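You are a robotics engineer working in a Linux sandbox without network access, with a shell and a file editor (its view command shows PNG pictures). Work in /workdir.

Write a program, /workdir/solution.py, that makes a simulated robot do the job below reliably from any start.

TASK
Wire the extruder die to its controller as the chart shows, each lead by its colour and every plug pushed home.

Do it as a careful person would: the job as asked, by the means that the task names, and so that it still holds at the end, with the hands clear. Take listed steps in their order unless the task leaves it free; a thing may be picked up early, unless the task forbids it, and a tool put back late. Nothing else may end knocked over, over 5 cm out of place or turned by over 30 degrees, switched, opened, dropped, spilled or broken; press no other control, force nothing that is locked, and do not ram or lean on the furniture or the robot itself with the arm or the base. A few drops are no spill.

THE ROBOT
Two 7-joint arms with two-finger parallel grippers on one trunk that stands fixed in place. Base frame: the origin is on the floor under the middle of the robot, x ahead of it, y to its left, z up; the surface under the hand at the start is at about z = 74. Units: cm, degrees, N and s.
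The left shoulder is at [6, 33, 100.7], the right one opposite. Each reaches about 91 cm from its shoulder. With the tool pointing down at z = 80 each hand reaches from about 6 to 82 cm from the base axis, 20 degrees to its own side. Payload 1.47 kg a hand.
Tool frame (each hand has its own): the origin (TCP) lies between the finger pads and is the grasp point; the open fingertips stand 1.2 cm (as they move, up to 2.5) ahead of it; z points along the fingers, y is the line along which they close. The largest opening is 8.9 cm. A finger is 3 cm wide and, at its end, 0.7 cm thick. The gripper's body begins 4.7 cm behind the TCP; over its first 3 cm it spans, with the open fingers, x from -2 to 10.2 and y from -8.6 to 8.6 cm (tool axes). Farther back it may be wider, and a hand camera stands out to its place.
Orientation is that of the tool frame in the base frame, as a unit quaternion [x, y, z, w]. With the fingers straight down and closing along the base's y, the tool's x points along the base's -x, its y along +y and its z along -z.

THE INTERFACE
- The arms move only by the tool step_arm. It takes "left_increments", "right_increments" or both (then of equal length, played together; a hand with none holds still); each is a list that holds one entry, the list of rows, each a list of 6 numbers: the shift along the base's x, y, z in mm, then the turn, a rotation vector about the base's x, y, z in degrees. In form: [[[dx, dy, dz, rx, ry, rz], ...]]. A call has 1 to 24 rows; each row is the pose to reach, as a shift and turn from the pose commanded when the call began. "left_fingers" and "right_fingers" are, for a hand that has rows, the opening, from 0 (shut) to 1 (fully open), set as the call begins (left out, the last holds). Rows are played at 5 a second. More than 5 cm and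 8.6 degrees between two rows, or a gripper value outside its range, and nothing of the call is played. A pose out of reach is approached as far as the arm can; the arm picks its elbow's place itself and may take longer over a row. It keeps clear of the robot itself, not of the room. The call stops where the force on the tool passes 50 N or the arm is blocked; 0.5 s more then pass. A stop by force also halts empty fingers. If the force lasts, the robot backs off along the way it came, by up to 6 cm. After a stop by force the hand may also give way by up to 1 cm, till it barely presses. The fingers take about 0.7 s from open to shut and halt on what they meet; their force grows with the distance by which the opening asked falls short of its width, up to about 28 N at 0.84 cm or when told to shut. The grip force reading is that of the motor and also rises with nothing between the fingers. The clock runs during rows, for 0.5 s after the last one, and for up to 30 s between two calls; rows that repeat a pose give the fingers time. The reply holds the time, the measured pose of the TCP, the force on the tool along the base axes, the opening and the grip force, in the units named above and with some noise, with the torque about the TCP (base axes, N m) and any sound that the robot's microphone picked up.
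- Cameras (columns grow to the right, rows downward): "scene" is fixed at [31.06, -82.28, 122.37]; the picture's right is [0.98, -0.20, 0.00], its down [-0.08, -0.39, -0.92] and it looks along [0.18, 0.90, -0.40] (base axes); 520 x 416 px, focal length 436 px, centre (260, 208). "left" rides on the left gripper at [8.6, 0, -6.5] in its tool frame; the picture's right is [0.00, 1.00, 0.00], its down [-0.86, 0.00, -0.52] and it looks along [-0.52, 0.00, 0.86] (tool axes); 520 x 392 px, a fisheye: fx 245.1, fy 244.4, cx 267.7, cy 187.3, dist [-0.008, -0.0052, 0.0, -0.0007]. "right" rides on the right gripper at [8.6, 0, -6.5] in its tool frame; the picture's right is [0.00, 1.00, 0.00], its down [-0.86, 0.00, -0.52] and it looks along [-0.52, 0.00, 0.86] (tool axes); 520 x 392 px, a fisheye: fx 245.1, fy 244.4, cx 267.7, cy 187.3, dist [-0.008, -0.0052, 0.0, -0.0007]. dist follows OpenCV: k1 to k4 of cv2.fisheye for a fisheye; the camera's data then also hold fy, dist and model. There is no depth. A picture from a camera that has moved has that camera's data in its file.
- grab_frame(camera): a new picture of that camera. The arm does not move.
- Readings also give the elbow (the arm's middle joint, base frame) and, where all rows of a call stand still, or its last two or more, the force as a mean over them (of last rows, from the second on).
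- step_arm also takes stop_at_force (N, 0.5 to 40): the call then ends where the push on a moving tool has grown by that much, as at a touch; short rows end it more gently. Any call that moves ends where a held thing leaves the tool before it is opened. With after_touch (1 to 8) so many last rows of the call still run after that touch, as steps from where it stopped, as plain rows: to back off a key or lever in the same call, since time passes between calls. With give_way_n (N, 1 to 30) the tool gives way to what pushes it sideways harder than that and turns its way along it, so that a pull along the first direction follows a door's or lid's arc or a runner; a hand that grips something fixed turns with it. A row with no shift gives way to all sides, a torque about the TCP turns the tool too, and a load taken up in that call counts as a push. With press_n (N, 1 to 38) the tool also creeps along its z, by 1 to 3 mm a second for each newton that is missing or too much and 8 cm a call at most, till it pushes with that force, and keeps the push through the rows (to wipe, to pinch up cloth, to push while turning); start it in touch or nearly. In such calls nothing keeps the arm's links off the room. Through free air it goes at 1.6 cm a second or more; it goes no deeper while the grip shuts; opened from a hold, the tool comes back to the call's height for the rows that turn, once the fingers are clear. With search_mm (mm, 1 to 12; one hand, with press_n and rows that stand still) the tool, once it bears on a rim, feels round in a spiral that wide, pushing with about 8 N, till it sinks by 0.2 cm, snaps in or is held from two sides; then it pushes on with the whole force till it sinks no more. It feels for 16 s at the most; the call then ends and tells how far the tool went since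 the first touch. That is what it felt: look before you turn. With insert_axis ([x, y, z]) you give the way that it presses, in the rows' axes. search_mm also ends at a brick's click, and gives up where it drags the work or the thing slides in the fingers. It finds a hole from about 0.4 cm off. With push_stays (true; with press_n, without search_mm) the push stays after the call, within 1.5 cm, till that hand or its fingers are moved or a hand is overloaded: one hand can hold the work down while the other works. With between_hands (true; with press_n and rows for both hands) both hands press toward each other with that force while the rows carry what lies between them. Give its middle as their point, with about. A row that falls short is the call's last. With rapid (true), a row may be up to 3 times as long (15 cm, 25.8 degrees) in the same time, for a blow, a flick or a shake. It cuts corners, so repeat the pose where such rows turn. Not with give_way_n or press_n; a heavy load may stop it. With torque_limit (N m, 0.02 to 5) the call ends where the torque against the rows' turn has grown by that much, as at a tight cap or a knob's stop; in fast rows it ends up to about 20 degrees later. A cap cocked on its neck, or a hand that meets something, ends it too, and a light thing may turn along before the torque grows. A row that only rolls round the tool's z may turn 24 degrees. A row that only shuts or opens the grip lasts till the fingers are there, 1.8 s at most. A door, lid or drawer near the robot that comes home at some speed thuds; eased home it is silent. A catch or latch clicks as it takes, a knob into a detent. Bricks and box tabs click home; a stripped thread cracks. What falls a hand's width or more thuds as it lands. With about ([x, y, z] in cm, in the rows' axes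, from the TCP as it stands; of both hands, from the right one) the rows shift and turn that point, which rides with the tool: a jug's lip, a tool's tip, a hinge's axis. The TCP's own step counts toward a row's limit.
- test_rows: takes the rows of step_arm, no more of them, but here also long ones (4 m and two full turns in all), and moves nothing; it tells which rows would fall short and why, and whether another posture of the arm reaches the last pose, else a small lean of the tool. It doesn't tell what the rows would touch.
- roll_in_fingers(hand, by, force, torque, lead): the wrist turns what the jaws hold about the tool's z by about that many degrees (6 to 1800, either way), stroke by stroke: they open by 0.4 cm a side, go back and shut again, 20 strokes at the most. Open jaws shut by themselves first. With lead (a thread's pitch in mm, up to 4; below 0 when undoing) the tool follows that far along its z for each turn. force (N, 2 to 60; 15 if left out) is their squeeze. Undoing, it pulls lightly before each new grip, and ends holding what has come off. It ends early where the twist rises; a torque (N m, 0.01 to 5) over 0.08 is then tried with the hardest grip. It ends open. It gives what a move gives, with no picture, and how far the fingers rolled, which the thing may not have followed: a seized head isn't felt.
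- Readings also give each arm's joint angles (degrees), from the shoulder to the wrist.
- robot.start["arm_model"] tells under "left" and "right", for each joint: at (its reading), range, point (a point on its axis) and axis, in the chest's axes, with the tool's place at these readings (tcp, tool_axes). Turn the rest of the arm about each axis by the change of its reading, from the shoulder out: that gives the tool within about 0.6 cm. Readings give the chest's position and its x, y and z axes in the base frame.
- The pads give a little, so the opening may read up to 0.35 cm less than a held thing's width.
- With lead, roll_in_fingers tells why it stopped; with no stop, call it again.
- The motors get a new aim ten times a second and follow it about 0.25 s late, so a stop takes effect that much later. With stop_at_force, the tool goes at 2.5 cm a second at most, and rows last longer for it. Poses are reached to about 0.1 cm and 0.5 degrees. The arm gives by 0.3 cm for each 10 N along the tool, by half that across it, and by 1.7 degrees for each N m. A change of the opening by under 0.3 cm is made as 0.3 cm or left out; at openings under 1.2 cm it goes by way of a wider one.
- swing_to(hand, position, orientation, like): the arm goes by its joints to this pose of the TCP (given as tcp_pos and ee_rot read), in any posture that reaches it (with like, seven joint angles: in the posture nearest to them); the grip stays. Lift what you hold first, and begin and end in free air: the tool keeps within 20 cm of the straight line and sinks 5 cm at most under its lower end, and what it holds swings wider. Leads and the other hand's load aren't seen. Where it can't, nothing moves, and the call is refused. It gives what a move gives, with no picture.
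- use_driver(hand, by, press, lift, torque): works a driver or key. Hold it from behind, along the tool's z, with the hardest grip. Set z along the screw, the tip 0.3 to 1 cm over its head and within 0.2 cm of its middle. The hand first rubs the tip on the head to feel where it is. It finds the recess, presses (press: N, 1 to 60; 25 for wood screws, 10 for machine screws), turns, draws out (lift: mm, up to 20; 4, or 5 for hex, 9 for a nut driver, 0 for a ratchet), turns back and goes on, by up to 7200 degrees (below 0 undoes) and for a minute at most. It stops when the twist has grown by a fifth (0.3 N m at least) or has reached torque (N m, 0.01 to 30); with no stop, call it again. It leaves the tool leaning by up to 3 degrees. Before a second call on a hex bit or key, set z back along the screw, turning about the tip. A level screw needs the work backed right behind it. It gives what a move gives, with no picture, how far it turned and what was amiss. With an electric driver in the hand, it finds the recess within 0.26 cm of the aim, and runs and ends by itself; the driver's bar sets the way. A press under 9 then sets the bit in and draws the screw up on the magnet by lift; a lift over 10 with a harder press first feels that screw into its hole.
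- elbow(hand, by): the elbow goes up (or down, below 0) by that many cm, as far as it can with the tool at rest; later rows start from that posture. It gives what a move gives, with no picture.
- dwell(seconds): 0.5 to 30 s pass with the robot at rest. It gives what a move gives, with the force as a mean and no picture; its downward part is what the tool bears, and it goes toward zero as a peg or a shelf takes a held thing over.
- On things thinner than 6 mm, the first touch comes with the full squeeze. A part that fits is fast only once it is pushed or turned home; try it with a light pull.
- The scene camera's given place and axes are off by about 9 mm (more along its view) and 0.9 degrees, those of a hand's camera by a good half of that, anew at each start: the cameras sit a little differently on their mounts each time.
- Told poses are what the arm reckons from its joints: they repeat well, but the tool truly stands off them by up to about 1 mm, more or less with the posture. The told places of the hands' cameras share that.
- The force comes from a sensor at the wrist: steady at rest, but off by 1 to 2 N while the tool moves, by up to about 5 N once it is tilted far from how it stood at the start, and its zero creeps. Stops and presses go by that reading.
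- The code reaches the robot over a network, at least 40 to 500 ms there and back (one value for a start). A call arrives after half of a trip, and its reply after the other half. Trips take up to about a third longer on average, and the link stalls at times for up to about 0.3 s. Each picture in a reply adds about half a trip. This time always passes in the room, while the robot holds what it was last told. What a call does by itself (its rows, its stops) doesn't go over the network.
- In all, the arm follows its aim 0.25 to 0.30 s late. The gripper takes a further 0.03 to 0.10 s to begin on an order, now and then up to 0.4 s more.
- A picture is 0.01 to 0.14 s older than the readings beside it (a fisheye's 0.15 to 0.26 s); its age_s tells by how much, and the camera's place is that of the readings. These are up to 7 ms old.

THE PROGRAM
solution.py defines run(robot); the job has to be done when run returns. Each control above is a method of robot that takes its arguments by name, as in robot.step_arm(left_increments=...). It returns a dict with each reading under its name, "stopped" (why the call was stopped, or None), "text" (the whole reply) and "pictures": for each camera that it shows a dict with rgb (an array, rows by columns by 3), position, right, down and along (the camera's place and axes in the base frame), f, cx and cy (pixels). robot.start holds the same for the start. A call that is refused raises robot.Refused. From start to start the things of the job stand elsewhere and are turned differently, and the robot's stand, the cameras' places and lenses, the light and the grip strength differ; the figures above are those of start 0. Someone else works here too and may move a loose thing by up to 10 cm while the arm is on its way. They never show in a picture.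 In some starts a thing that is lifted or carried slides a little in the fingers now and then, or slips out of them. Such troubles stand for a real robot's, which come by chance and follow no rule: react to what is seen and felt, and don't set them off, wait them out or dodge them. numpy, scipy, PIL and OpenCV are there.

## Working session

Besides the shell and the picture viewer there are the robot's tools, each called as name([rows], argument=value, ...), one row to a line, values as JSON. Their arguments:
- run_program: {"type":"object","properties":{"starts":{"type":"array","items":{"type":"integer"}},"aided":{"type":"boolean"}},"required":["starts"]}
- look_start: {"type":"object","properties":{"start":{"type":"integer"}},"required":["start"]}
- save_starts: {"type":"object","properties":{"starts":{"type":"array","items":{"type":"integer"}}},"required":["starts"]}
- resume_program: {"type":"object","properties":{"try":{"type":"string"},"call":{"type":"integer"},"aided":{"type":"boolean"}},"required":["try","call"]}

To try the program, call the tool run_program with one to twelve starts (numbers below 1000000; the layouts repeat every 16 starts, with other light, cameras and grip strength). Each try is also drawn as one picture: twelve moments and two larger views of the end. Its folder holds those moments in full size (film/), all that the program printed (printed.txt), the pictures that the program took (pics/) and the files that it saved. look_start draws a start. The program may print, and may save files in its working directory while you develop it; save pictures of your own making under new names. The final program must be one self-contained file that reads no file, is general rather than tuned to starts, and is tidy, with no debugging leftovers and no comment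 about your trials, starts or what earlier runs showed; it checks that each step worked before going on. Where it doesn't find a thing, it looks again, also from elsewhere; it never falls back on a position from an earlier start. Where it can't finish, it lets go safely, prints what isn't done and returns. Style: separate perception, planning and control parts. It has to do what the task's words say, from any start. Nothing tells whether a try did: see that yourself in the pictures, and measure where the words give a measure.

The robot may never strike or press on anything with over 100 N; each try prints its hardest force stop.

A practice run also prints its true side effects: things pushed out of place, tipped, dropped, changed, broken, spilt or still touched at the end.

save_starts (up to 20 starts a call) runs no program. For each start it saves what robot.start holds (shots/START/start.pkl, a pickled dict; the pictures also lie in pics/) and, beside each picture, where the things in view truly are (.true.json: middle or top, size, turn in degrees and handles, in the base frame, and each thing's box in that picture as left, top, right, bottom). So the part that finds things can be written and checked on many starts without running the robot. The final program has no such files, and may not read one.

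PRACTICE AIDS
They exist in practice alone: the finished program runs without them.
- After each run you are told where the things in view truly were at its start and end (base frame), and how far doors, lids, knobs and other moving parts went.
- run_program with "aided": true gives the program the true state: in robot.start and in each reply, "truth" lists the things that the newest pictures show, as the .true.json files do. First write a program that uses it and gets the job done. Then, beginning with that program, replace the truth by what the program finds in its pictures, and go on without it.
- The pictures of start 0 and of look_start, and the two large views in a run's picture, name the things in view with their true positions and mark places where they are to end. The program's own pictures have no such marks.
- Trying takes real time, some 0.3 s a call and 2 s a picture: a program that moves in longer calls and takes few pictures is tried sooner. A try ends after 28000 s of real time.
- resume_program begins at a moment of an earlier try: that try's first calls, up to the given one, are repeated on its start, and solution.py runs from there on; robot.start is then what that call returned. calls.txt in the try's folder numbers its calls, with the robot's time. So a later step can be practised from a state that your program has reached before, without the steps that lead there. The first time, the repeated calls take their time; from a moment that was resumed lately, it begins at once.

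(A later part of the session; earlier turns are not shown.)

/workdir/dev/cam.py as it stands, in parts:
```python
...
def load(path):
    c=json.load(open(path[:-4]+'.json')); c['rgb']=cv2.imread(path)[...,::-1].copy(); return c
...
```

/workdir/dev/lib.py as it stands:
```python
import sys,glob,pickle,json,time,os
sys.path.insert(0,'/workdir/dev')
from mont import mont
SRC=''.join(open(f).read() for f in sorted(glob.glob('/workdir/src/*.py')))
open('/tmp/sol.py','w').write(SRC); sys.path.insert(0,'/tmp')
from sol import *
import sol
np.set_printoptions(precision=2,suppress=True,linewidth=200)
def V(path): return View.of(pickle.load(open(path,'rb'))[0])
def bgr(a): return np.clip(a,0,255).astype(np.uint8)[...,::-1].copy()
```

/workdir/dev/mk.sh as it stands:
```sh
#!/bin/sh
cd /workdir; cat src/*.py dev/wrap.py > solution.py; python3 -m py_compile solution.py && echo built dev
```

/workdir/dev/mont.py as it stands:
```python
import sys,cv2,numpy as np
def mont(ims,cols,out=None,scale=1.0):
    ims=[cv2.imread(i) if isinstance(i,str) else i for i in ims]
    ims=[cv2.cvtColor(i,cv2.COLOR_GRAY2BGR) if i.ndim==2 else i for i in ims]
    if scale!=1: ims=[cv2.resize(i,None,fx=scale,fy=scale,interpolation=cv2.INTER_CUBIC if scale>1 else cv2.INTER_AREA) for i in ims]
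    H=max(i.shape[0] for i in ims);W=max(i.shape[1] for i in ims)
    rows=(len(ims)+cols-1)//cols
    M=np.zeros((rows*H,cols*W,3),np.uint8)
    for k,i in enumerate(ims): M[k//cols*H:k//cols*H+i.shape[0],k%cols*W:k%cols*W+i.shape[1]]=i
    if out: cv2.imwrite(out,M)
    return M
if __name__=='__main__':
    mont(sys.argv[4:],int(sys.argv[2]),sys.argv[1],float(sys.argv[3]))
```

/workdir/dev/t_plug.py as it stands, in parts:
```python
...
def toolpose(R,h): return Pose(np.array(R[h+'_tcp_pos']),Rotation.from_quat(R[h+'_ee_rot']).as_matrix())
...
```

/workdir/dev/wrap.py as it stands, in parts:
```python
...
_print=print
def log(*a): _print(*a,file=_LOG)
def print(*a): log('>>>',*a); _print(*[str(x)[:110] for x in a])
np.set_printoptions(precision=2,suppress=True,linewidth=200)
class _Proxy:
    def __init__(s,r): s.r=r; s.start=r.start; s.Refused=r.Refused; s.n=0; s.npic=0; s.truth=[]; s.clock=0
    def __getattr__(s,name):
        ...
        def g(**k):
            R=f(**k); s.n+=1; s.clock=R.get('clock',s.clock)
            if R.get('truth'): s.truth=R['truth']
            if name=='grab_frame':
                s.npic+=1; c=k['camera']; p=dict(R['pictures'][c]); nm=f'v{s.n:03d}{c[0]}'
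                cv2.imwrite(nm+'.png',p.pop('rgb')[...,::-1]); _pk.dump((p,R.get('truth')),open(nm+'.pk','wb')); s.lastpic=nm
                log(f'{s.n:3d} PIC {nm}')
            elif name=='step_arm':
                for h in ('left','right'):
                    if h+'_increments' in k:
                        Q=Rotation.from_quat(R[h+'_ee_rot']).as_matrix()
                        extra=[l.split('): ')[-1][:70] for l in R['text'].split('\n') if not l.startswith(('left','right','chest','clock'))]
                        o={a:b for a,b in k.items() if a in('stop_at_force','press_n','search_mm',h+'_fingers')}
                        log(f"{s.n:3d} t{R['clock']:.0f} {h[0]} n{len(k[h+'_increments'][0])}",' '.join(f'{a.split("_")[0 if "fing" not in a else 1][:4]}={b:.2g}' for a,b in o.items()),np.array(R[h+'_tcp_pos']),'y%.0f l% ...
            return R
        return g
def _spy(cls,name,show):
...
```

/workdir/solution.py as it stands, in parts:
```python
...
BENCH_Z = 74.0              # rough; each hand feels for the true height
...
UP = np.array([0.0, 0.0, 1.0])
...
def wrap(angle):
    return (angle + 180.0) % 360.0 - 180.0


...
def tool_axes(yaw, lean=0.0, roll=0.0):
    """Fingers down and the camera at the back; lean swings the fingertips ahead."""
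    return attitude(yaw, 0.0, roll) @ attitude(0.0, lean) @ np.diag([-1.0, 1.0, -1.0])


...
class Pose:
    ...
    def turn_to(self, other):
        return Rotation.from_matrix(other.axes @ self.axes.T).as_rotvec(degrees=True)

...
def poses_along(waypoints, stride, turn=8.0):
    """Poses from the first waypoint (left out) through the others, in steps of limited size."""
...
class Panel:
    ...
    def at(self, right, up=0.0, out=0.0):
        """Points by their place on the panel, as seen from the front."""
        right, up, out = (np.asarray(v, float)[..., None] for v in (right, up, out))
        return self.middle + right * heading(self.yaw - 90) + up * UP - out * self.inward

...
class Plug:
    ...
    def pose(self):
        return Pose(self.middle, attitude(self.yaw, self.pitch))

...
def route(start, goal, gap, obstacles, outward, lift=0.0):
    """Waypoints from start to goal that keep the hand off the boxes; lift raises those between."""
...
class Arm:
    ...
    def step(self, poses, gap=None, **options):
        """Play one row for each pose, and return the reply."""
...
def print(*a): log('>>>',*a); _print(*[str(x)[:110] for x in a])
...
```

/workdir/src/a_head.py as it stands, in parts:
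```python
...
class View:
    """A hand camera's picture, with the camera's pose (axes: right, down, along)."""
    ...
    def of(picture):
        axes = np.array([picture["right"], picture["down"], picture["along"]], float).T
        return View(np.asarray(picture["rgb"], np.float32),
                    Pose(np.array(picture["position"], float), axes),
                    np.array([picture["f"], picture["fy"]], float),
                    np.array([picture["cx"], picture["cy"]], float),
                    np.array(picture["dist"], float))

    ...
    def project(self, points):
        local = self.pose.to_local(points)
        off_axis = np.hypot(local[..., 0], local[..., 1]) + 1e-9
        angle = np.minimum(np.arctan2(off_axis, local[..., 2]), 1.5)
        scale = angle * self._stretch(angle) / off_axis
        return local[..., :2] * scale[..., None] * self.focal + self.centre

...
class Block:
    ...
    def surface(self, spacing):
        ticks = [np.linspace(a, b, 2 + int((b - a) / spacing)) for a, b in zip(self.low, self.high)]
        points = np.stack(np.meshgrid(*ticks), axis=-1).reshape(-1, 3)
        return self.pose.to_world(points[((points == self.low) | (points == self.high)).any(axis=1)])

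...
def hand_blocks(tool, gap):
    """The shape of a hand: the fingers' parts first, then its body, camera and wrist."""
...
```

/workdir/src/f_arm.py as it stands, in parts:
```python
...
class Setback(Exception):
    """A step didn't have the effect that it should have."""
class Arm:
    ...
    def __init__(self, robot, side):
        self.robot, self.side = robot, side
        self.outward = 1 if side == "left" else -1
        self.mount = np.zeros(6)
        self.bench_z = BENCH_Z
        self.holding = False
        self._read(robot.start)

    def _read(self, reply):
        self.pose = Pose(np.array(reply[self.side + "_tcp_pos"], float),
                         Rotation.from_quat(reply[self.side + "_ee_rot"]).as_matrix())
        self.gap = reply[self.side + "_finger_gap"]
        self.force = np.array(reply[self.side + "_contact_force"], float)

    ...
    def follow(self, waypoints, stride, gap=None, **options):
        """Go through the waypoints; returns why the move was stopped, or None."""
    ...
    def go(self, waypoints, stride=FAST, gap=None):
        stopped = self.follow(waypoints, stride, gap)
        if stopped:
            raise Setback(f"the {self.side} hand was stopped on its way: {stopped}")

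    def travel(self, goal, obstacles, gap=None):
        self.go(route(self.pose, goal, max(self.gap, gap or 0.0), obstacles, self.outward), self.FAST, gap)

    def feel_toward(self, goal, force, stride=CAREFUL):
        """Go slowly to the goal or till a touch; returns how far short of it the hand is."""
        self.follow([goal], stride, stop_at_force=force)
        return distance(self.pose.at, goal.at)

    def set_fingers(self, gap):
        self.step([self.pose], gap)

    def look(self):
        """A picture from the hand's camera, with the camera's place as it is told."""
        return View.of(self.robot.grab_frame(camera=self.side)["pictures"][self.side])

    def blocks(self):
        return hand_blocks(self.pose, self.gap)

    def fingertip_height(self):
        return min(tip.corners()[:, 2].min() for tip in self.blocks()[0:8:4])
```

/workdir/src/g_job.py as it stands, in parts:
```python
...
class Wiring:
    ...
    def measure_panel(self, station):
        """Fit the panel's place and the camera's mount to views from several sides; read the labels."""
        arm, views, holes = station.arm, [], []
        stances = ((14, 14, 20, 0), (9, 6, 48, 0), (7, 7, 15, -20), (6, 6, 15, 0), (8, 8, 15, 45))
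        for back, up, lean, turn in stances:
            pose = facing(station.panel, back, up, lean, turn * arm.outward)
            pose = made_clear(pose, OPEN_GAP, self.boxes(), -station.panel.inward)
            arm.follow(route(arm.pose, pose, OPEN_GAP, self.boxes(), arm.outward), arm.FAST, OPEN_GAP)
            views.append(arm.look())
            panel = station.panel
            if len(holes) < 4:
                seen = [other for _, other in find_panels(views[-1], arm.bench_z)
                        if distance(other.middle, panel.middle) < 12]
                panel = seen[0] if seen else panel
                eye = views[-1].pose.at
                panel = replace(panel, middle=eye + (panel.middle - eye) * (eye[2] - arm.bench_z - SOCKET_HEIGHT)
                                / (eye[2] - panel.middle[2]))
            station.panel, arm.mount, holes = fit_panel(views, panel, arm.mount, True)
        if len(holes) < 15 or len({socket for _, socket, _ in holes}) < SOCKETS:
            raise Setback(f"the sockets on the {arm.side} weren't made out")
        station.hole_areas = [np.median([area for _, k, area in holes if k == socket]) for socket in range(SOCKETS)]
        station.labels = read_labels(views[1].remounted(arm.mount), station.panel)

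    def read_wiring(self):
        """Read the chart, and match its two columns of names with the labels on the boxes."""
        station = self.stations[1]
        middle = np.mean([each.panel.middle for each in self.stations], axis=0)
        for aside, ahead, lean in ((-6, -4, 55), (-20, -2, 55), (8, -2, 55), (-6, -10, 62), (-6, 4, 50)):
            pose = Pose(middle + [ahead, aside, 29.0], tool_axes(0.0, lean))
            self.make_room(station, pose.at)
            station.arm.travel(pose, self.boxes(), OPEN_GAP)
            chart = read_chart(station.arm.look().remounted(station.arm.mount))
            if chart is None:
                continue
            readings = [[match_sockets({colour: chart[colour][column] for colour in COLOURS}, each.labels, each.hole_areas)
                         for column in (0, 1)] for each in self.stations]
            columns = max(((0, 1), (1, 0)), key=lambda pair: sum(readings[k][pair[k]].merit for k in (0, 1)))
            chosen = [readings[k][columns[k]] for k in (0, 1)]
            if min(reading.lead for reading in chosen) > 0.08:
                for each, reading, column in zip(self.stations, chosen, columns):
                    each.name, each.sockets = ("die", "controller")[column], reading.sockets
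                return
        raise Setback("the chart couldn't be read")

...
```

run_program(starts=[4], aided=true)

```text
start 4: the program ran to its end; ended at 51 s after 38 calls; force stops 0; side effects: none; picture: runs/009_start4/film.png
truly, at the start (base frame, cm): yellow lead middle [38.7, -5.4, 74.2]; yellow plug middle [43.0, 20.5, 74.6], turned -8.0 degrees; yellow plug middle [34.4, -31.4, 74.6], turned 171.0 degrees; red lead middle [42.7, 5.5, 74.3]; red plug middle [39.2, 31.3, 74.6], turned 8.0 degrees; red plug middle [46.1, -20.4, 74.6], turned -173.0 degrees; blue lead middle [54.2, -3.3, 74.4]; blue plug middle [50.2, 22.4, 74.6], turned 10.0 degrees; blue plug middle [59.1, -28.9, 74.6], turned -170.0 degrees; green lead middle [53.1, -6.0, 74.2]; green plug middle [55.6, 20.2, 74.6], turned -5.0 degrees; green plug middle [50.6, -32.2, 74.6], turned 174.0 degrees; black lead middle [57.6, 6.2, 74.2]; black plug middle [56.7, 32.3, 74.6], turned 6.0 degrees; black plug middle [57.9, -19.9, 74.6], turned -179.0 degrees; extruder die middle [70.5, 13.6, 85.7], turned -90.0 degrees
truly, at the end (base frame, cm): yellow lead middle [38.7, -5.4, 74.2]; yellow plug middle [43.0, 20.5, 74.6], turned -8.0 degrees; yellow plug middle [34.4, -31.4, 74.6], turned 171.0 degrees; red lead middle [42.7, 5.5, 74.3]; red plug middle [39.2, 31.3, 74.6], turned 8.0 degrees; red plug middle [46.1, -20.4, 74.6], turned -173.0 degrees; blue lead middle [54.2, -3.3, 74.4]; blue plug middle [50.2, 22.4, 74.6], turned 10.0 degrees; blue plug middle [59.1, -28.9, 74.6], turned -170.0 degrees; green lead middle [53.1, -6.0, 74.2]; green plug middle [55.6, 20.2, 74.6], turned -5.0 degrees; green plug middle [50.6, -32.2, 74.6], turned 174.0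 degrees; black lead middle [57.6, 6.2, 74.2]; black plug middle [56.7, 32.3, 74.6], turned 6.0 degrees; black plug middle [57.9, -19.9, 74.6], turned -179.0 degrees; heater controller middle [70.2, -15.0, 81.2], turned -85.0 degrees
Stopping: the right hand was stopped on its way: it fell short.
Not done: the red lead isn't plugged into the box on the left.
Not done: the black lead isn't plugged into the box on the left.
Not done: the green lead isn't plugged into the box on the left.
Not done: the yellow lead isn't plugged into the box on the left.
Not done: the blue lead isn't plugged into the box on the left.
Not done: the red lead isn't plugged into the box on the right.
Not done: the black lead isn't plugged into the box on the right.
Not done: the green lead isn't plugged into the box on the right.
Not done: the yellow lead isn't plugged into the box on the right.
Not done: the blue lead isn't plugged into the box on the right.
```

```bash
cd /workdir && cut -c1-190 runs/009_start4/log.txt
```

```text
  1 t2 l n5 fing=1 [ 43.02  23.   100.91] y-0 l17.9 F [-0.1, -0.1, 0.2] g 8.88
  2 PIC v002l
  3 t4 r n5 fing=1 [ 42.96 -10.97 100.9 ] y0 l17.9 F [-0.7, 0.1, 0.3] g 8.88
  4 PIC v004r
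  5 t6 l n5 fing=1 [ 54.6   22.23 107.07] y-0 l-12.7 F [-0.1, 0.0, -0.2] g 8.88
  6 PIC v006l
  7 t8 r n4  [ 43.01 -20.84 100.83] y0 l17.9 F [-0.5, 0.6, -0.3] g 8.88
  8 t10 l n10 fing=0.16 [44.83 25.09 78.26] y-0 l13.8 F [0.1, 0.1, 0.1] g 1.36
  9 t13 l n16 stop=3 [44.78 25.12 76.86] y0 l13.8 F [-0.1, 0.0, -0.1] g 1.36 the force on the tool changed by as much as was asked; the commanded p
 10 t14 l n4  [44.73 25.09 86.23] y0 l14.1 F [0.1, -0.1, 0.0] g 1.36
--- BENCH 74.07221400814589
 11 t16 l n5 fing=1 [49.7  13.53 92.97] y-1 l19.8 F [0.0, 0.1, -0.3] g 8.88
 12 PIC v012l
 13 t19 l n5 fing=1 [54.53 13.35 85.02] y-1 l48.1 F [0.4, -0.2, 0.3] g 8.88
 14 PIC v014l
 15 t21 l n6 fing=1 [56.75 13.31 85.96] y-20 l15.3 F [0.2, -0.2, 0.0] g 8.88
 16 PIC v016l
 17 t23 l n4 fing=1 [57.81 13.3  84.9 ] y0 l14.8 F [0.1, -0.1, 0.1] g 8.88
 18 PIC v018l
 19 t25 l n7 fing=1 [55.88 13.46 87.  ] y45 l14.8 F [-0.1, -0.3, -0.1] g 8.88
 20 PIC v020l
--- PANEL Panel(middle=array([63.84, 13.66, 78.97]), yaw=np.float64(0.02166239203878731)) [ 0.34 -0.06  0.25 -0.43  0.04 -0.54] [0.28 0.12 0.28 0.12 0.66]
 21 t28 l n8 fing=1 [ 54.85  22.72 107.1 ] y-0 l-12.7 F [0.2, -0.1, 0.1] g 8.88
 22 PIC v022l
 23 t30 r n5 fing=1 [ 54.06 -24.51 107.35] y0 l-12.7 F [0.2, -0.5, -0.1] g 8.88
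 24 PIC v024r
 25 t33 r n10 fing=0.16 [ 45.84 -25.76  78.3 ] y-0 l13.7 F [-0.9, -0.1, 0.2] g 1.36
 26 t36 r n17 stop=3 [ 45.92 -25.67  76.79] y0 l13.7 F [-0.6, -0.1, 0.2] g 1.36 the force on the tool changed by as much as was asked; the commanded p
 27 t37 r n4  [ 45.8  -25.79  86.31] y0 l14.3 F [-0.5, 0.0, 0.1] g 1.36
--- BENCH 74.00992056924026
 28 t39 r n5 fing=1 [ 49.15 -16.49  93.09] y4 l19.9 F [-0.8, -0.1, -0.3] g 8.83
 29 PIC v029r
 30 t42 r n5 fing=1 [ 53.86 -16.29  84.9 ] y4 l48.0 F [-1.2, 0.1, 0.1] g 8.83
 31 PIC v031r
 32 t44 r n6 fing=1 [ 56.41 -15.91  85.94] y25 l15.3 F [-0.5, 0.2, -0.2] g 8.83
 33 PIC v033r
 34 t46 r n4 fing=1 [ 57.75 -16.06  84.91] y5 l14.7 F [-0.6, 0.1, 0.2] g 8.83
 35 PIC v035r
 36 t48 r n7 fing=1 [ 55.67 -16.36  86.96] y-40 l15.0 F [-0.1, 0.2, 0.2] g 8.83
 37 PIC v037r
--- PANEL Panel(middle=array([ 63.62, -15.54,  78.91]), yaw=np.float64(4.933688542155078)) [-0.16  0.15  0.8  -0.36  0.31 -0.27] [0.31 0.32 0.16 0.16 0.7 ]
 38 t51 r n8 fing=1 [ 55.03 -21.68  99.92] y-14 l-2.8 F [-0.3, -0.4, 0.2] g 8.83
>>> Stopping: the right hand was stopped on its way: it fell short.
>>> Not done: the red lead isn't plugged into the box on the left.
>>> Not done: the black lead isn't plugged into the box on the left.
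>>> Not done: the green lead isn't plugged into the box on the left.
>>> Not done: the yellow lead isn't plugged into the box on the left.
>>> Not done: the blue lead isn't plugged into the box on the left.
>>> Not done: the red lead isn't plugged into the box on the right.
>>> Not done: the black lead isn't plugged into the box on the right.
>>> Not done: the green lead isn't plugged into the box on the right.
>>> Not done: the yellow lead isn't plugged into the box on the right.
>>> Not done: the blue lead isn't plugged into the box on the right.
END real 79 s, clock 51, calls 38, pics 15
```

```bash
cd /workdir && tail -3 runs/009_start4/calls.txt | cut -c1-200 && cat src/*.py > solution.py && cat >> solution.py <<'EOF'
def run(robot):
    a=Arm(robot,'right'); print(robot.start['right_joint angles'],robot.start['right_elbow'],robot.start['left_joint angles'])
    goal=Pose(np.array([54.06,-24.5,107.3]),tool_axes(0,-13))
    ps=poses_along([a.pose,goal],4)
    rows = [[*map(float, 10 * (pose.at - a.pose.at)), *map(float, a.pose.turn_to(pose))] for pose in ps]
    r=robot.test_rows(right_increments=[rows]); print(list(r.keys())[:8],r['text'][:600])
    r=a.step(ps+ps[-1:]); print(r['clock'],r['right_joint angles'],r['right_elbow'],a.pose.at)
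    r=a.step([a.pose]*3); print(r['clock'],r['right_joint angles'],r['right_elbow'],a.pose.at)
    ps=poses_along([a.pose,goal],4)
    r=a.step(ps+ps[-1:]); print(r['clock'],r['right_joint angles'],r['right_elbow'],a.pose.at)
EOF
```

```text
36 48.5 s step_arm
37 48.5 s grab_frame
38 50.8 s step_arm
```

resume_program(try="009_start4", call=36, aided=true)

```text
start 4: the program ran to its end; ended at 53 s after 4 calls; force stops 0; side effects: none; picture: runs/010_start4/film.png
truly, at the start (base frame, cm): yellow lead middle [38.7, -5.4, 74.2]; yellow plug middle [43.0, 20.5, 74.6], turned -8.0 degrees; yellow plug middle [34.4, -31.4, 74.6], turned 171.0 degrees; red lead middle [42.7, 5.5, 74.3]; red plug middle [39.2, 31.3, 74.6], turned 8.0 degrees; red plug middle [46.1, -20.4, 74.6], turned -173.0 degrees; blue lead middle [54.2, -3.3, 74.4]; blue plug middle [50.2, 22.4, 74.6], turned 10.0 degrees; blue plug middle [59.1, -28.9, 74.6], turned -170.0 degrees; green lead middle [53.1, -6.0, 74.2]; green plug middle [55.6, 20.2, 74.6], turned -5.0 degrees; green plug middle [50.6, -32.2, 74.6], turned 174.0 degrees; black lead middle [57.6, 6.2, 74.2]; black plug middle [56.7, 32.3, 74.6], turned 6.0 degrees; black plug middle [57.9, -19.9, 74.6], turned -179.0 degrees; extruder die middle [70.5, 13.6, 85.7], turned -90.0 degrees
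truly, at the end (base frame, cm): yellow lead middle [38.7, -5.4, 74.2]; yellow plug middle [43.0, 20.5, 74.6], turned -8.0 degrees; yellow plug middle [34.4, -31.4, 74.6], turned 171.0 degrees; red lead middle [42.7, 5.5, 74.3]; red plug middle [39.2, 31.3, 74.6], turned 8.0 degrees; red plug middle [46.1, -20.4, 74.6], turned -173.0 degrees; blue lead middle [54.2, -3.3, 74.4]; blue plug middle [50.2, 22.4, 74.6], turned 10.0 degrees; blue plug middle [59.1, -28.9, 74.6], turned -170.0 degrees; green lead middle [53.1, -6.0, 74.2]; green plug middle [55.6, 20.2, 74.6], turned -5.0 degrees; green plug middle [50.6, -32.2, 74.6], turned 174.0 degrees; black lead middle [57.6, 6.2, 74.2]; black plug middle [56.7, 32.3, 74.6], turned 6.0 degrees; black plug middle [57.9, -19.9, 74.6], turned -179.0 degrees; heater controller middle [70.2, -15.0, 81.2], turned -85.0 degrees
[60.7, 58.9, -71.5, 80.5, -132.0, -66.5, 31.1] [22.99, -12.79, 114.4] [6.2, 16.2, 5.7, 77.8, 0.9, 98.7, -168.0]
['stopped', 'text', 'right hand would fall short', 'truth', 'pictures'] right hand would fall short: row 5, 6, 7 (row 5: joint 6 at its end (1 is at the shoulder); short by 1.4 cm and 3.0 degrees; another posture of the arm reaches the last pose)
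50.3 [26.0, 48.9, -35.9, 45.8, -155.3, -94.6, 15.2] [29.71, -24.91, 116.8] [ 54.68 -21.63 100.23]
51.5 [26.1, 48.9, -36.1, 46.1, -155.2, -94.5, 15.1] [29.71, -24.91, 116.8] [ 54.68 -21.67 100.15]
52.5 [21.1, 48.1, -23.4, 43.6, -163.8, -94.8, 18.9] [30.09, -25.92, 116.7] [ 54.64 -21.8  100.47]
```

```bash
cd /workdir
python3 - <<'EOF'
p='/workdir/src/f_arm.py'
s=open(p).read()
s=s.replace('''        self._read(robot.start)
''','''        self._read(robot.start)
        self.easy_posture = list(self.joints)
''')
s=s.replace('''        self.force = np''','''        self.joints = reply[self.side + "_joint angles"]
        self.force = np''')
s=s.replace('''    def travel(self, goal, obstacles, gap=None):
        self.go(route(self.pose, goal, max(self.gap, gap or 0.0), obstacles, self.outward), self.FAST, gap)
''','''    def travel(self, goal, obstacles, gap=None):
        """Go round the obstacles to the goal with an empty hand, by way of an easy posture if need be."""
        def way_to(pose):
            return route(self.pose, pose, max(self.gap, gap or 0.0), obstacles, self.outward)

        wrist_is_flipped = self.joints[5] < -10.0
        if wrist_is_flipped or self.follow(way_to(goal), self.FAST, gap):
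            free_air = Pose(np.array([36.0, 26.0 * self.outward, BENCH_Z + 34.0]), tool_axes(0.0))
            self.follow(way_to(Pose(free_air.at - 8.0 * UP, tool_axes(0.0, 15.0))), self.FAST)
            self.swing(free_air)
            self.go(way_to(goal), self.FAST, gap)

    def swing(self, goal):
        try:
            self._read(self.robot.swing_to(hand=self.side, position=goal.at.tolist(), like=self.easy_posture,
                                           orientation=Rotation.from_matrix(goal.axes).as_quat().tolist()))
        except self.robot.Refused as refusal:
            raise Setback(f"a swing was refused: {refusal}") from refusal
''')
open(p,'w').write(s)
p='/workdir/src/g_job.py'
s=open(p).read()
s=s.replace("((14, 14, 20, 0), (9, 6, 48, 0), (7, 7, 15, -20), (6, 6, 15, 0), (8, 8, 15, 45))","((14, 14, 18, 0), (6, 10, 26, 0), (7, 7, 12, -15), (5, 5, 14, 15), (8, 8, 12, 50))")
s=s.replace("((-6, -4, 55), (-20, -2, 55), (8, -2, 55), (-6, -10, 62), (-6, 4, 50))","((-6, -2, 46), (-20, 0, 46), (8, 0, 46), (-6, -10, 55), (-6, 6, 42))").replace("[ahead, aside, 29.0]","[ahead, aside, 35.0]")
open(p,'w').write(s)
p='/workdir/dev/wrap.py'
s=open(p).read()
s=s.replace("R[h+'_finger_gap'],*extra)","R[h+'_finger_gap'],'J'+','.join('%.0f'%j for j in R[h+'_joint angles']),*[e[:40] for e in extra])")
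s=s.replace("            return R\n","            else: log(f'{s.n:3d}',name,k.get('hand'),R.get('stopped'),R.get(str(k.get('hand'))+'_joint angles'))\n            return R\n")
s=s.replace("'F',R[h+'_contact_force']","'F'+','.join('%.0f'%j for j in R[h+'_contact_force'])")
s=s.replace("def print(*a): log('>>>',*a); _print(*[str(x)[:110] for x in a])","def print(*a):\n    log('>>>',*a)\n    if not str(a[0]).startswith('Trying'): _print(*[str(x)[:60] for x in a])")
open(p,'w').write(s)
EOF
dev/mk.sh
```

```text
built dev
```

run_program(starts=[4], aided=true)

```text
start 4: the program ran to its end; ended at 1616 s after 731 calls; force stops 2, the hardest at 76 N; side effects: none; picture: runs/011_start4/film.png
truly, at the start (base frame, cm): yellow lead middle [38.7, -5.4, 74.2]; yellow plug middle [43.0, 20.5, 74.6], turned -8.0 degrees; yellow plug middle [34.4, -31.4, 74.6], turned 171.0 degrees; red lead middle [42.7, 5.5, 74.3]; red plug middle [39.2, 31.3, 74.6], turned 8.0 degrees; red plug middle [46.1, -20.4, 74.6], turned -173.0 degrees; blue lead middle [54.2, -3.3, 74.4]; blue plug middle [50.2, 22.4, 74.6], turned 10.0 degrees; blue plug middle [59.1, -28.9, 74.6], turned -170.0 degrees; green lead middle [53.1, -6.0, 74.2]; green plug middle [55.6, 20.2, 74.6], turned -5.0 degrees; green plug middle [50.6, -32.2, 74.6], turned 174.0 degrees; black lead middle [57.6, 6.2, 74.2]; black plug middle [56.7, 32.3, 74.6], turned 6.0 degrees; black plug middle [57.9, -19.9, 74.6], turned -179.0 degrees; extruder die middle [70.5, 13.6, 85.7], turned -90.0 degrees
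truly, at the end (base frame, cm): yellow lead middle [47.2, -3.6, 75.2]; yellow plug middle [62.7, 9.6, 78.9], turned -90.0 degrees; yellow plug middle [55.0, -20.0, 74.6], turned -99.0 degrees; red lead middle [51.9, 4.7, 75.9]; red plug middle [62.6, 21.6, 78.9], turned -89.0 degrees; red plug middle [60.7, -17.1, 74.8], turned -133.0 degrees; blue lead middle [54.9, -8.5, 76.1]; blue plug middle [62.5, 5.6, 78.9], turned -90.0 degrees; blue plug middle [68.3, -24.6, 78.9], turned -76.0 degrees; green lead middle [56.4, -3.1, 76.1]; green plug middle [62.8, 17.6, 78.9], turned -89.0 degrees; green plug middle [67.4, -20.8, 78.9], turned -73.0 degrees; black lead middle [50.6, 2.8, 75.3]; black plug middle [62.5, 13.6, 78.9], turned -91.0 degrees; black plug middle [52.5, -14.5, 74.8], turned -103.0 degrees; extruder die middle [70.5, 13.6, 85.7], turned -90.0 degrees
Not done: the black lead isn't plugged into the controller o
Not done: the yellow lead isn't plugged into the controller
```

```bash
cd /workdir && grep -E '^(===|---|>>>|END|    read)' runs/011_start4/log.txt | cut -c1-150 | head -75; tail -1 runs/011_start4/log.txt
```

```text
--- BENCH 74.04794026136436
--- PANEL Panel(middle=array([63.95, 13.51, 78.95]), yaw=np.float64(-0.4396842996369877)) [ 0.16  0.03  0.35 -0.32  0.13 -0.33] [0.28 0.13 0.27 0.12 0
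--- BENCH 74.00118234681342
--- PANEL Panel(middle=array([ 63.63, -15.48,  78.9 ]), yaw=np.float64(4.962635346710078)) [-0.2   0.1   0.83 -0.46  0.54 -0.25] [0.32 0.3  0.15 0.15 
    reading 4.34 1.32
    reading -1.93 0.02
    reading -1.42 0.04
    reading 4.48 0.73
--- CHART [('die', {'red': 0, 'black': 2, 'green': 1, 'yellow': 3, 'blue': 4}), ('controller', {'red': 1, 'black': 0, 'green': 3, 'yellow': 2, 'blue':
=== NEXT ('die', 'black [56.83 32.07 74.65] y95 p-0', 'EXACT gap2.6 w1.30 c0.00 y95 roll0 [56.93 30.97 76.94]', 'err [-0.26 -0.11  0.05] dy-1')
--- CLOSE black [56.82 32.27 74.65] y96 p-0 EXACT gap2.6 w1.30 c0.00 y96 roll0 [56.93 31.18 76.94] err [-0.06 -0.12  0.05] dy-0
--- PUSH die black True off [0.05 0.06 0.05] turn [ 0.23  1.44 -0.13]
=== NEXT ('controller', 'black [ 58.08 -19.8   74.6 ] y-90 p0', 'rough gap2.4 w1.30 c1.18 y-90 roll0 [ 58.08 -19.8   76.61]', 'err [-0.23  0.18  0.  ]
--- CLOSE black [ 57.97 -19.91  74.6 ] y-92 p0 rough gap2.4 w1.30 c1.78 y-92 roll0 [ 57.97 -19.91  77.01] err [-0.12  0.06  0.  ] dy-1
>>> Trying again: the right hand was stopped on its way: stopped in row 5 (right hand): the force on the tool passed its limit at 76 N (the readings a
=== NEXT ('controller', 'blue [ 59.17 -28.88  74.6 ] y-79 p-0', 'EXACT gap2.4 w1.60 c0.10 y-79 roll0 [ 58.96 -27.8   76.9 ]', 'err [-0.06  0.08  0.  ]
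--- CLOSE blue [ 59.16 -28.99  74.6 ] y-80 p-0 EXACT gap2.4 w1.60 c0.10 y-80 roll0 [ 58.95 -27.9   76.9 ] err [0.04 0.04 0.  ] dy0
>>> Trying again: the right hand was stopped on its way: stopped in row 5 (right hand): the force on the tool passed its limit at 68 N (the readings a
=== NEXT ('die', 'green [55.65 19.68 74.65] y85 p0', 'EXACT gap2.6 w1.30 c0.00 y85 roll0 [55.56 18.58 76.94]', 'err [-0.32 -0.09  0.05] dy0')
--- CLOSE green [55.65 19.97 74.65] y85 p-0 EXACT gap2.6 w1.30 c0.00 y85 roll0 [55.56 18.87 76.94] err [-0.02 -0.07  0.05] dy0
--- PUSH die green True off [0.09 0.05 0.03] turn [0.44 1.71 0.12]
=== NEXT ('controller', 'green [ 51.09 -28.56  74.6 ] y-93 p-0', 'EXACT gap2.6 w1.30 c0.00 y-93 roll0 [ 51.14 -27.46  76.89]', 'err [-0.14  0.07  0.  
--- CLOSE green [ 51.   -28.71  74.6 ] y-93 p-0 EXACT gap2.6 w1.30 c0.00 y-93 roll0 [ 51.07 -27.61  76.89] err [ 0.01 -0.01  0.  ] dy-0
--- PUSH controller green True off [ 0.25 -0.12 -0.02] turn [-0.03  1.7  -0.01]
=== NEXT ('die', 'blue [50.3  22.13 74.65] y97 p0', 'EXACT gap2.9 w1.60 c0.00 y97 roll0 [50.43 21.04 76.93]', 'err [-0.23 -0.08  0.05] dy-1')
--- CLOSE blue [50.26 22.33 74.65] y97 p-0 EXACT gap2.9 w1.60 c0.00 y97 roll0 [50.4  21.24 76.93] err [-0.02 -0.06  0.05] dy-1
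--- PUSH die blue True off [0.1  0.1  0.04] turn [ 0.14  1.42 -0.44]
=== NEXT ('controller', 'red [ 46.1  -20.31  74.6 ] y-82 p0', 'EXACT gap2.6 w1.30 c0.00 y-82 roll0 [ 45.95 -19.21  76.89]', 'err [-0.1   0.11  0.  ] d
--- CLOSE red [ 46.06 -20.44  74.6 ] y-82 p-0 EXACT gap2.6 w1.30 c0.00 y-82 roll0 [ 45.91 -19.35  76.89] err [0.02 0.06 0.  ] dy0
--- PUSH controller red True off [ 0.48 -0.04  0.  ] turn [-0.14  1.6   0.17]
=== NEXT ('controller', 'blue [ 59.16 -28.89  74.6 ] y-82 p-0', 'EXACT gap2.4 w1.60 c0.10 y-82 roll0 [ 59.01 -27.8   76.9 ]', 'err [-0.16 -0.03  0.  ]
--- CLOSE blue [ 59.23 -29.    74.6 ] y-83 p-0 rough gap2.3 w1.60 c1.46 y-83 roll12 [ 58.73 -29.06  76.96] err [-0.04  0.03  0.  ] dy-0
=== NEXT ('controller', 'blue [ 56.35 -29.97  74.6 ] y-83 p-0', 'EXACT gap2.9 w1.60 c0.00 y-83 roll0 [ 56.21 -28.88  76.88]', 'err [-0.08  0.06  0.  ]
--- CLOSE blue [ 56.31 -30.1   74.6 ] y-83 p-0 EXACT gap2.9 w1.60 c0.00 y-83 roll0 [ 56.17 -29.01  76.88] err [ 0.05 -0.    0.  ] dy0
--- PUSH controller blue True off [ 5.34 -1.48 -0.03] turn [0.77 1.18 8.44]
=== NEXT ('die', 'red [39.79 26.1  74.65] y96 p-0', 'EXACT gap2.6 w1.30 c0.00 y96 roll0 [39.89 25.   76.94]', 'err [-0.25 -0.16  0.05] dy-0')
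--- CLOSE red [39.72 26.34 74.65] y95 p0 EXACT gap2.6 w1.30 c0.00 y95 roll0 [39.82 25.24 76.94] err [ 0.   -0.12  0.05] dy-1
--- PUSH die red True off [0.04 0.11 0.03] turn [ 0.39  1.59 -0.18]
=== NEXT ('die', 'yellow [43.08 20.13 74.65] y83 p0', 'EXACT gap2.6 w1.30 c0.00 y83 roll0 [42.95 19.04 76.94]', 'err [-0.07 -0.01  0.05] dy0')
--- CLOSE yellow [43.11 20.22 74.65] y83 p-0 EXACT gap2.6 w1.30 c0.00 y83 roll0 [42.97 19.13 76.94] err [ 0.02 -0.03  0.05] dy-0
--- PUSH die yellow True off [0.06 0.07 0.05] turn [ 0.59  1.69 -0.32]
=== NEXT ('controller', 'yellow [ 34.76 -30.66  74.6 ] y-105 p-0', 'EXACT gap2.6 w1.30 c0.00 y-105 roll0 [ 35.05 -29.59  76.89]', 'err [-0.2   0.16  0
--- CLOSE yellow [ 34.58 -30.85  74.6 ] y-105 p-0 EXACT gap2.6 w1.30 c0.00 y-105 roll0 [ 34.86 -29.79  76.89] err [0.04 0.03 0.  ] dy-0
--- PUSH controller yellow False off [ 1.18 -0.23 -0.15] turn [0.44 1.65 0.28]
>>> Trying again: the yellow plug didn't go into the controller.
=== NEXT ('controller', 'yellow [ 53.57 -17.66  74.6 ] y-3 p-0', 'EXACT gap2.6 w1.30 c0.00 y-3 roll0 [ 52.47 -17.6   76.89]', 'err [-0.04  0.12  0.  ]
--- CLOSE yellow [ 53.68 -17.73  74.6 ] y-3 p-0 EXACT gap2.6 w1.30 c0.00 y-3 roll0 [ 52.58 -17.67  76.89] err [0.08 0.06 0.  ] dy1
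--- PUSH controller yellow False off [ 1.34 -0.43  0.21] turn [0.78 2.12 1.63]
>>> Trying again: the yellow plug didn't go into the controller.
=== NEXT ('controller', 'black [ 58.12 -25.55  74.6 ] y-90 p0', 'rough gap2.4 w1.30 c1.35 y-90 roll0 [ 58.13 -26.45  76.61]', 'err [-0.17 -0.08  0.  ]
--- CLOSE black [ 58.21 -25.68  74.6 ] y-89 p-0 rough gap2.4 w1.30 c1.35 y-89 roll0 [ 58.22 -26.58  76.61] err [-0.05  0.01  0.  ] dy0
=== NEXT ('controller', 'black [ 55.66 -25.69  74.6 ] y-93 p0', 'rough gap2.4 w1.30 c1.35 y-93 roll0 [ 55.61 -26.59  76.61]', 'err [-0.14  0.06 -0.1 ]
--- CLOSE black [ 55.68 -25.74  74.6 ] y-93 p-0 rough gap2.4 w1.30 c1.35 y-93 roll0 [ 55.63 -26.64  76.61] err [-0.09  0.07 -0.1 ] dy0
=== NEXT ('controller', 'black [ 55.64 -25.58  74.6 ] y-93 p0', 'rough gap2.4 w1.30 c1.35 y-93 roll0 [ 55.59 -26.48  76.61]', 'err [-0.25  0.13 -0.1 ]
--- CLOSE black [ 55.54 -25.8   74.6 ] y-94 p-0 EXACT gap2.1 w1.30 c0.10 y-94 roll0 [ 55.62 -24.7   76.91] err [-0.03  0.04 -0.1 ] dy-1
--- PUSH controller black False off [ 0.13  0.11 -0.73] turn [-0.22  0.78 -0.39]
>>> Trying again: the black plug didn't go into the controller.
=== NEXT ('controller', 'black [ 51.7  -15.61  74.6 ] y-18 p0', 'rough gap2.4 w1.30 c2.00 y-18 roll0 [ 50.08 -15.09  77.01]', 'err [ 0.04  0.11 -0.2 ]
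--- CLOSE black [ 51.83 -15.75  74.6 ] y-18 p-0 rough gap2.4 w1.30 c2.00 y-18 roll0 [ 50.21 -15.23  77.01] err [ 0.21  0.03 -0.2 ] dy-1
=== NEXT ('controller', 'black [ 51.47 -15.12  74.6 ] y-21 p0', 'rough gap2.4 w1.30 c1.35 y-21 roll0 [ 50.63 -14.79  76.61]', 'err [-0.12  0.16 -0.2 ]
--- CLOSE black [ 51.55 -15.23  74.6 ] y-21 p-0 rough gap2.4 w1.30 c1.35 y-21 roll0 [ 50.71 -14.9   76.61] err [-0.01  0.08 -0.2 ] dy-0
=== NEXT ('controller', 'black [ 51.27 -15.01  74.6 ] y-23 p0', 'EXACT gap2.6 w1.30 c0.00 y-23 roll0 [ 50.26 -14.58  76.89]', 'err [-0.03  0.2  -0.2 ]
--- CLOSE black [ 51.37 -15.15  74.6 ] y-22 p-0 EXACT gap2.6 w1.30 c0.00 y-22 roll0 [ 50.35 -14.74  76.89] err [ 0.12  0.11 -0.2 ] dy0
--- PUSH controller black False off [ 0.17  0.34 -0.55] turn [-0.27  1.22 -0.11]
>>> Trying again: the black plug didn't go into the controller.
=== NEXT ('controller', 'yellow [ 53.45 -17.89  74.6 ] y-4 p-0', 'rough gap2.0 w1.30 c1.67 y-4 roll22 [ 53.37 -18.9   77.09]', 'err [0.03 0.19 0.  ] d
--- CLOSE yellow [ 53.46 -17.92  74.6 ] y-5 p-0 rough gap2.0 w1.30 c1.67 y-5 roll22 [ 53.38 -18.92  77.09] err [0.04 0.17 0.  ] dy0
>>> Trying again: the right hand was stopped on its way: it fell short.
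=== NEXT ('controller', 'black [ 51.99 -15.05  74.6 ] y-17 p0', 'EXACT gap2.1 w1.30 c0.10 y-17 roll0 [ 50.93 -14.72  76.91]', 'err [-0.08  0.14 -0.2 ]
--- CLOSE black [ 52.12 -15.15  74.6 ] y-18 p-0 rough gap2.4 w1.30 c1.54 y-18 roll0 [ 50.5  -14.62  76.61] err [ 0.07  0.09 -0.2 ] dy-1
=== NEXT ('controller', 'yellow [ 53.42 -17.93  74.6 ] y-5 p-0', 'EXACT gap2.6 w1.30 c0.00 y-5 roll0 [ 52.33 -17.85  76.89]', 'err [0.01 0.15 0.  ] dy
--- CLOSE yellow [ 53.5  -17.94  74.6 ] y-4 p-0 EXACT gap2.6 w1.30 c0.00 y-4 roll0 [ 52.4  -17.86  76.89] err [0.08 0.15 0.  ] dy1
--- PUSH controller yellow False off [ 1.25 -0.18  0.58] turn [-0.22  1.92  1.53]
>>> Trying again: the yellow plug didn't go into the controller.
=== NEXT ('controller', 'black [ 51.79 -14.34  74.6 ] y-16 p0', 'EXACT gap2.6 w1.30 c0.00 y-16 roll0 [ 50.73 -14.04  76.89]', 'err [ 0.02  0.17 -0.2 ]
END real 3877 s, clock 1616, calls 731, pics 154
```

View /workdir/runs/011_start4/film.png

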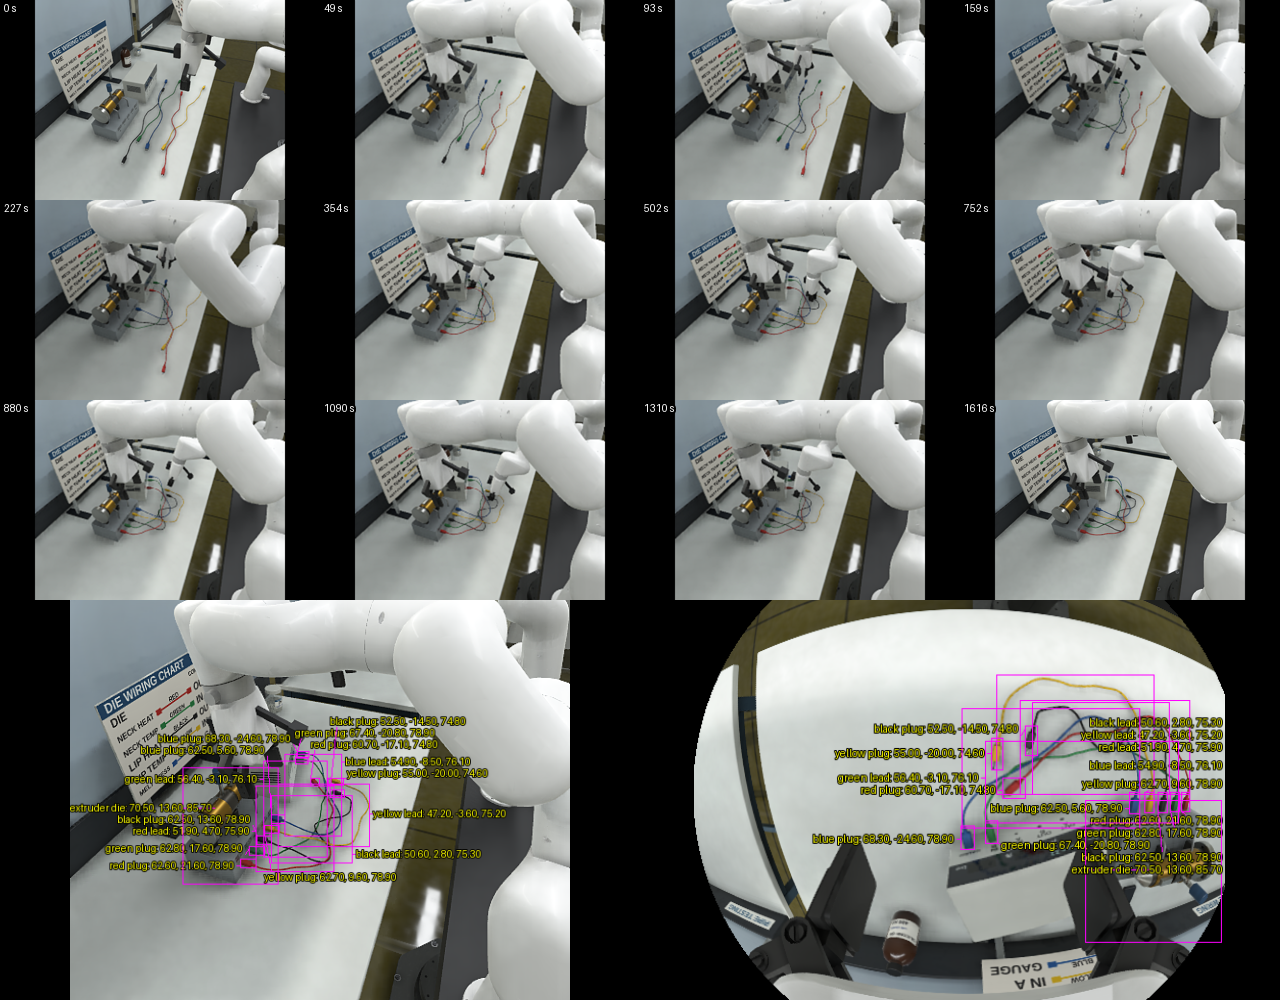

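```bash
cd /workdir
awk 'NR>=42 && NR<=100' runs/011_start4/log.txt | cut -c1-165 | grep -v -E 'PIC|loose|reading|CHART'
```

```text
 38 t49 r n8 fing=1 [ 54.58 -24.5  107.06] y-0 l-12.7 F-0,0,-0 g 8.83 J-0,15,11,80,-0,98,-169
 40 t51 l n3  [ 54.86  27.01 107.04] y-0 l-13.1 F0,-0,0 g 8.88 J14,15,-9,79,4,99,-175
 41 t53 r n9 fing=1 [ 61.84  -6.94 113.92] y0 l45.5 F-1,0,1 g 8.83 J10,-0,20,106,-35,38,-129
 43 t55 r n3  [ 61.78 -11.55 113.9 ] y0 l45.5 F-2,0,0 g 8.83 J7,-5,17,112,-30,33,-136
 44 t56 l n3 fing=1 [ 54.96  22.51 107.01] y-0 l-13.1 F0,0,0 g 8.88 J16,17,-7,77,4,99,-170
 46 t59 r n9 fing=1 [ 54.62 -24.4  107.03] y0 l-12.6 F-0,-0,-0 g 8.83 J2,15,8,80,0,98,-170
=== NEXT ('die', 'black [56.83 32.07 74.65] y95 p-0', 'EXACT gap2.6 w1.30 c0.00 y95 roll0 [56.93 30.97 76.94]', 'err [-0.26 -0.11  0.05] dy-1')
 48 t64 l n13 fing=0.33 [56.8  32.08 87.71] y95 l0.0 F0,-0,0 g 2.88 J17,14,-17,116,5,52,-87
--- CLOSE black [56.82 32.27 74.65] y96 p-0 EXACT gap2.6 w1.30 c0.00 y96 roll0 [56.93 31.18 76.94] err [-0.06 -0.12  0.05] dy-0
 50 t66 l n6 fing=0.29 [57.04 30.74 78.48] y96 l14.0 F0,-0,0 g 2.56 J26,27,-20,116,-7,42,-71
 51 t69 l n7 stop=4 [56.86 31.22 76.91] y96 l14.1 F-0,0,0 g 2.56 J26,28,-20,117,-7,40,-71
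 52 t70 l n1 fing=0 [56.87 31.2  76.92] y96 l14.1 F0,-0,0 g 1.32 J26,28,-20,117,-7,40,-71
 53 t75 l n21  [56.75 13.63 83.72] y-1 l14.1 F-0,0,-0 g 1.32 J23,17,-1,123,-10,27,-150
 54 t76 l n4  [58.24 13.52 81.21] y-0 l14.0 F-0,0,0 g 1.32 J22,22,-1,120,-11,25,-149
 55 t79 l n8 stop=5 [60.21 13.54 81.24] y-1 l14.0 F0,0,0 g 1.32 J21,25,-0,116,-10,27,-151
 56 t83 l n3 pres=24 sear=5 [61.58 13.59 81.3 ] y-1 l12.6 F-1,0,1 g 1.32 J19,27,1,112,-9,30,-153 the left tool went since the first touch heard: snap it sank and bea
--- PUSH die black True off [0.05 0.06 0.05] turn [ 0.23  1.44 -0.13]
 57 t84 l n1 fing=0.27 [61.58 13.59 81.3 ] y-1 l12.6 F-0,0,0 g 2.4 J19,27,1,112,-9,30,-153
 58 t86 l n5  [60.45 13.64 86.1 ] y-1 l12.6 F0,-0,0 g 2.4 J19,20,2,113,-9,36,-153
 59 t88 l n7 fing=1 [ 54.99  22.52 107.17] y-0 l-12.7 F-0,0,0 g 8.88 J8,17,3,77,2,99,-169
=== NEXT ('controller', 'black [ 58.08 -19.8   74.6 ] y-90 p0', 'rough gap2.4 w1.30 c1.18 y-90 roll0 [ 58.08 -19.8   76.61]', 'err [-0.23  0.18  0.  ] dy1')
 62 t93 r n13 fing=0.33 [ 58.14 -19.8   87.59] y-90 l0.2 F-0,0,0 g 2.92 J13,19,2,109,-1,53,-76
--- CLOSE black [ 57.97 -19.91  74.6 ] y-92 p0 rough gap2.4 w1.30 c1.78 y-92 roll0 [ 57.97 -19.91  77.01] err [-0.12  0.06  0.  ] dy-1
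 64 t95 r n5 fing=0.27 [ 58.68 -19.59  83.71] y-92 l-1.5 F0,0,-0 g 2.44 J13,18,1,118,-2,35,-72 stops so far: 1, the hardest at 76 N the force on the tool passed its 
 66 t99 r n13 fing=1 [ 54.56 -24.59 106.97] y0 l-12.7 F-0,0,-0 g 8.88 J-0,15,12,80,-2,98,-168 stops so far: 1, the hardest at 76 N
=== NEXT ('controller', 'blue [ 59.17 -28.88  74.6 ] y-79 p-0', 'EXACT gap2.4 w1.60 c0.10 y-79 roll0 [ 58.96 -27.8   76.9 ]', 'err [-0.06  0.08  0.  ] dy1')
 68 t104 r n11 fing=0.33 [ 59.16 -28.93  87.55] y-79 l0.2 F0,0,-0 g 2.95 J2,18,2,110,-1,53,-96 stops so far: 1, the hardest at 76 N
--- CLOSE blue [ 59.16 -28.99  74.6 ] y-80 p-0 EXACT gap2.4 w1.60 c0.10 y-80 roll0 [ 58.95 -27.9   76.9 ] err [0.04 0.04 0.  ] dy0
 70 t106 r n6 fing=0.27 [ 59.45 -27.34  84.04] y-80 l12.8 F-3,1,3 g 2.35 J12,18,-2,118,-20,39,-74 stops so far: 2, the hardest at 76 N the force on the tool passed i
 72 t109 r n12 fing=1 [ 54.6  -24.62 106.97] y0 l-12.7 F0,-0,-0 g 8.88 J0,15,11,80,-1,98,-169 stops so far: 2, the hardest at 76 N
=== NEXT ('die', 'green [55.65 19.68 74.65] y85 p0', 'EXACT gap2.6 w1.30 c0.00 y85 roll0 [55.56 18.58 76.94]', 'err [-0.32 -0.09  0.05] dy0')
 74 t114 l n12 fing=0.33 [55.63 19.65 87.54] y85 l-0.5 F0,0,0 g 2.88 J17,14,-2,115,1,51,-81 stops so far: 2, the hardest at 76 N
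--- CLOSE green [55.65 19.97 74.65] y85 p-0 EXACT gap2.6 w1.30 c0.00 y85 roll0 [55.56 18.87 76.94] err [-0.02 -0.07  0.05] dy0
 76 t116 l n6 fing=0.29 [55.56 18.52 78.53] y85 l14.1 F0,0,0 g 2.56 J25,26,-5,114,-16,45,-62 stops so far: 2, the hardest at 76 N
```

```bash
cd /workdir/dev && cat > t_dbg.py <<'EOF'
from lib import *
from t_plug import toolpose
ims=[]
def over(v,tool,gap,sc=1.6):
    im=cv2.resize(bgr(v.rgb*1.3),None,fx=sc,fy=sc)
    for b in hand_blocks(tool,gap):
        cv2.polylines(im,[cv2.convexHull((v.project(b.surface(1.0))*sc).astype(np.int32))],True,(0,0,255),1)
    return im[::-1,::-1]
for f in ('../runs/008_start48/front1.pkl','../runs/003_start0/side0.pkl'):
    p,R=pickle.load(open(f,'rb')); v=View.of(p); ims.append(over(v,toolpose(R,'left'),R['left_finger_gap']))
mont(ims,2,'/tmp/m.png')
EOF
python3 t_dbg.py; ls ../runs/011_start4/film | head -20
```

```text
00_0s.png
01_49s.png
02_93s.png
03_159s.png
04_227s.png
05_354s.png
06_502s.png
07_752s.png
08_880s.png
09_1090s.png
10_1310s.png
11_1616s.pngTraceback (most recent call last):
  File "/workdir/dev/t_dbg.py", line 10, in <module>
    p,R=pickle.load(open(f,'rb')); v=View.of(p); ims.append(over(v,toolpose(R,'left'),R['left_finger_gap']))
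                    ~~~~^^^^^^^^
FileNotFoundError: [Errno 2] No such file or directory: '../runs/008_start48/front1.pkl'
```

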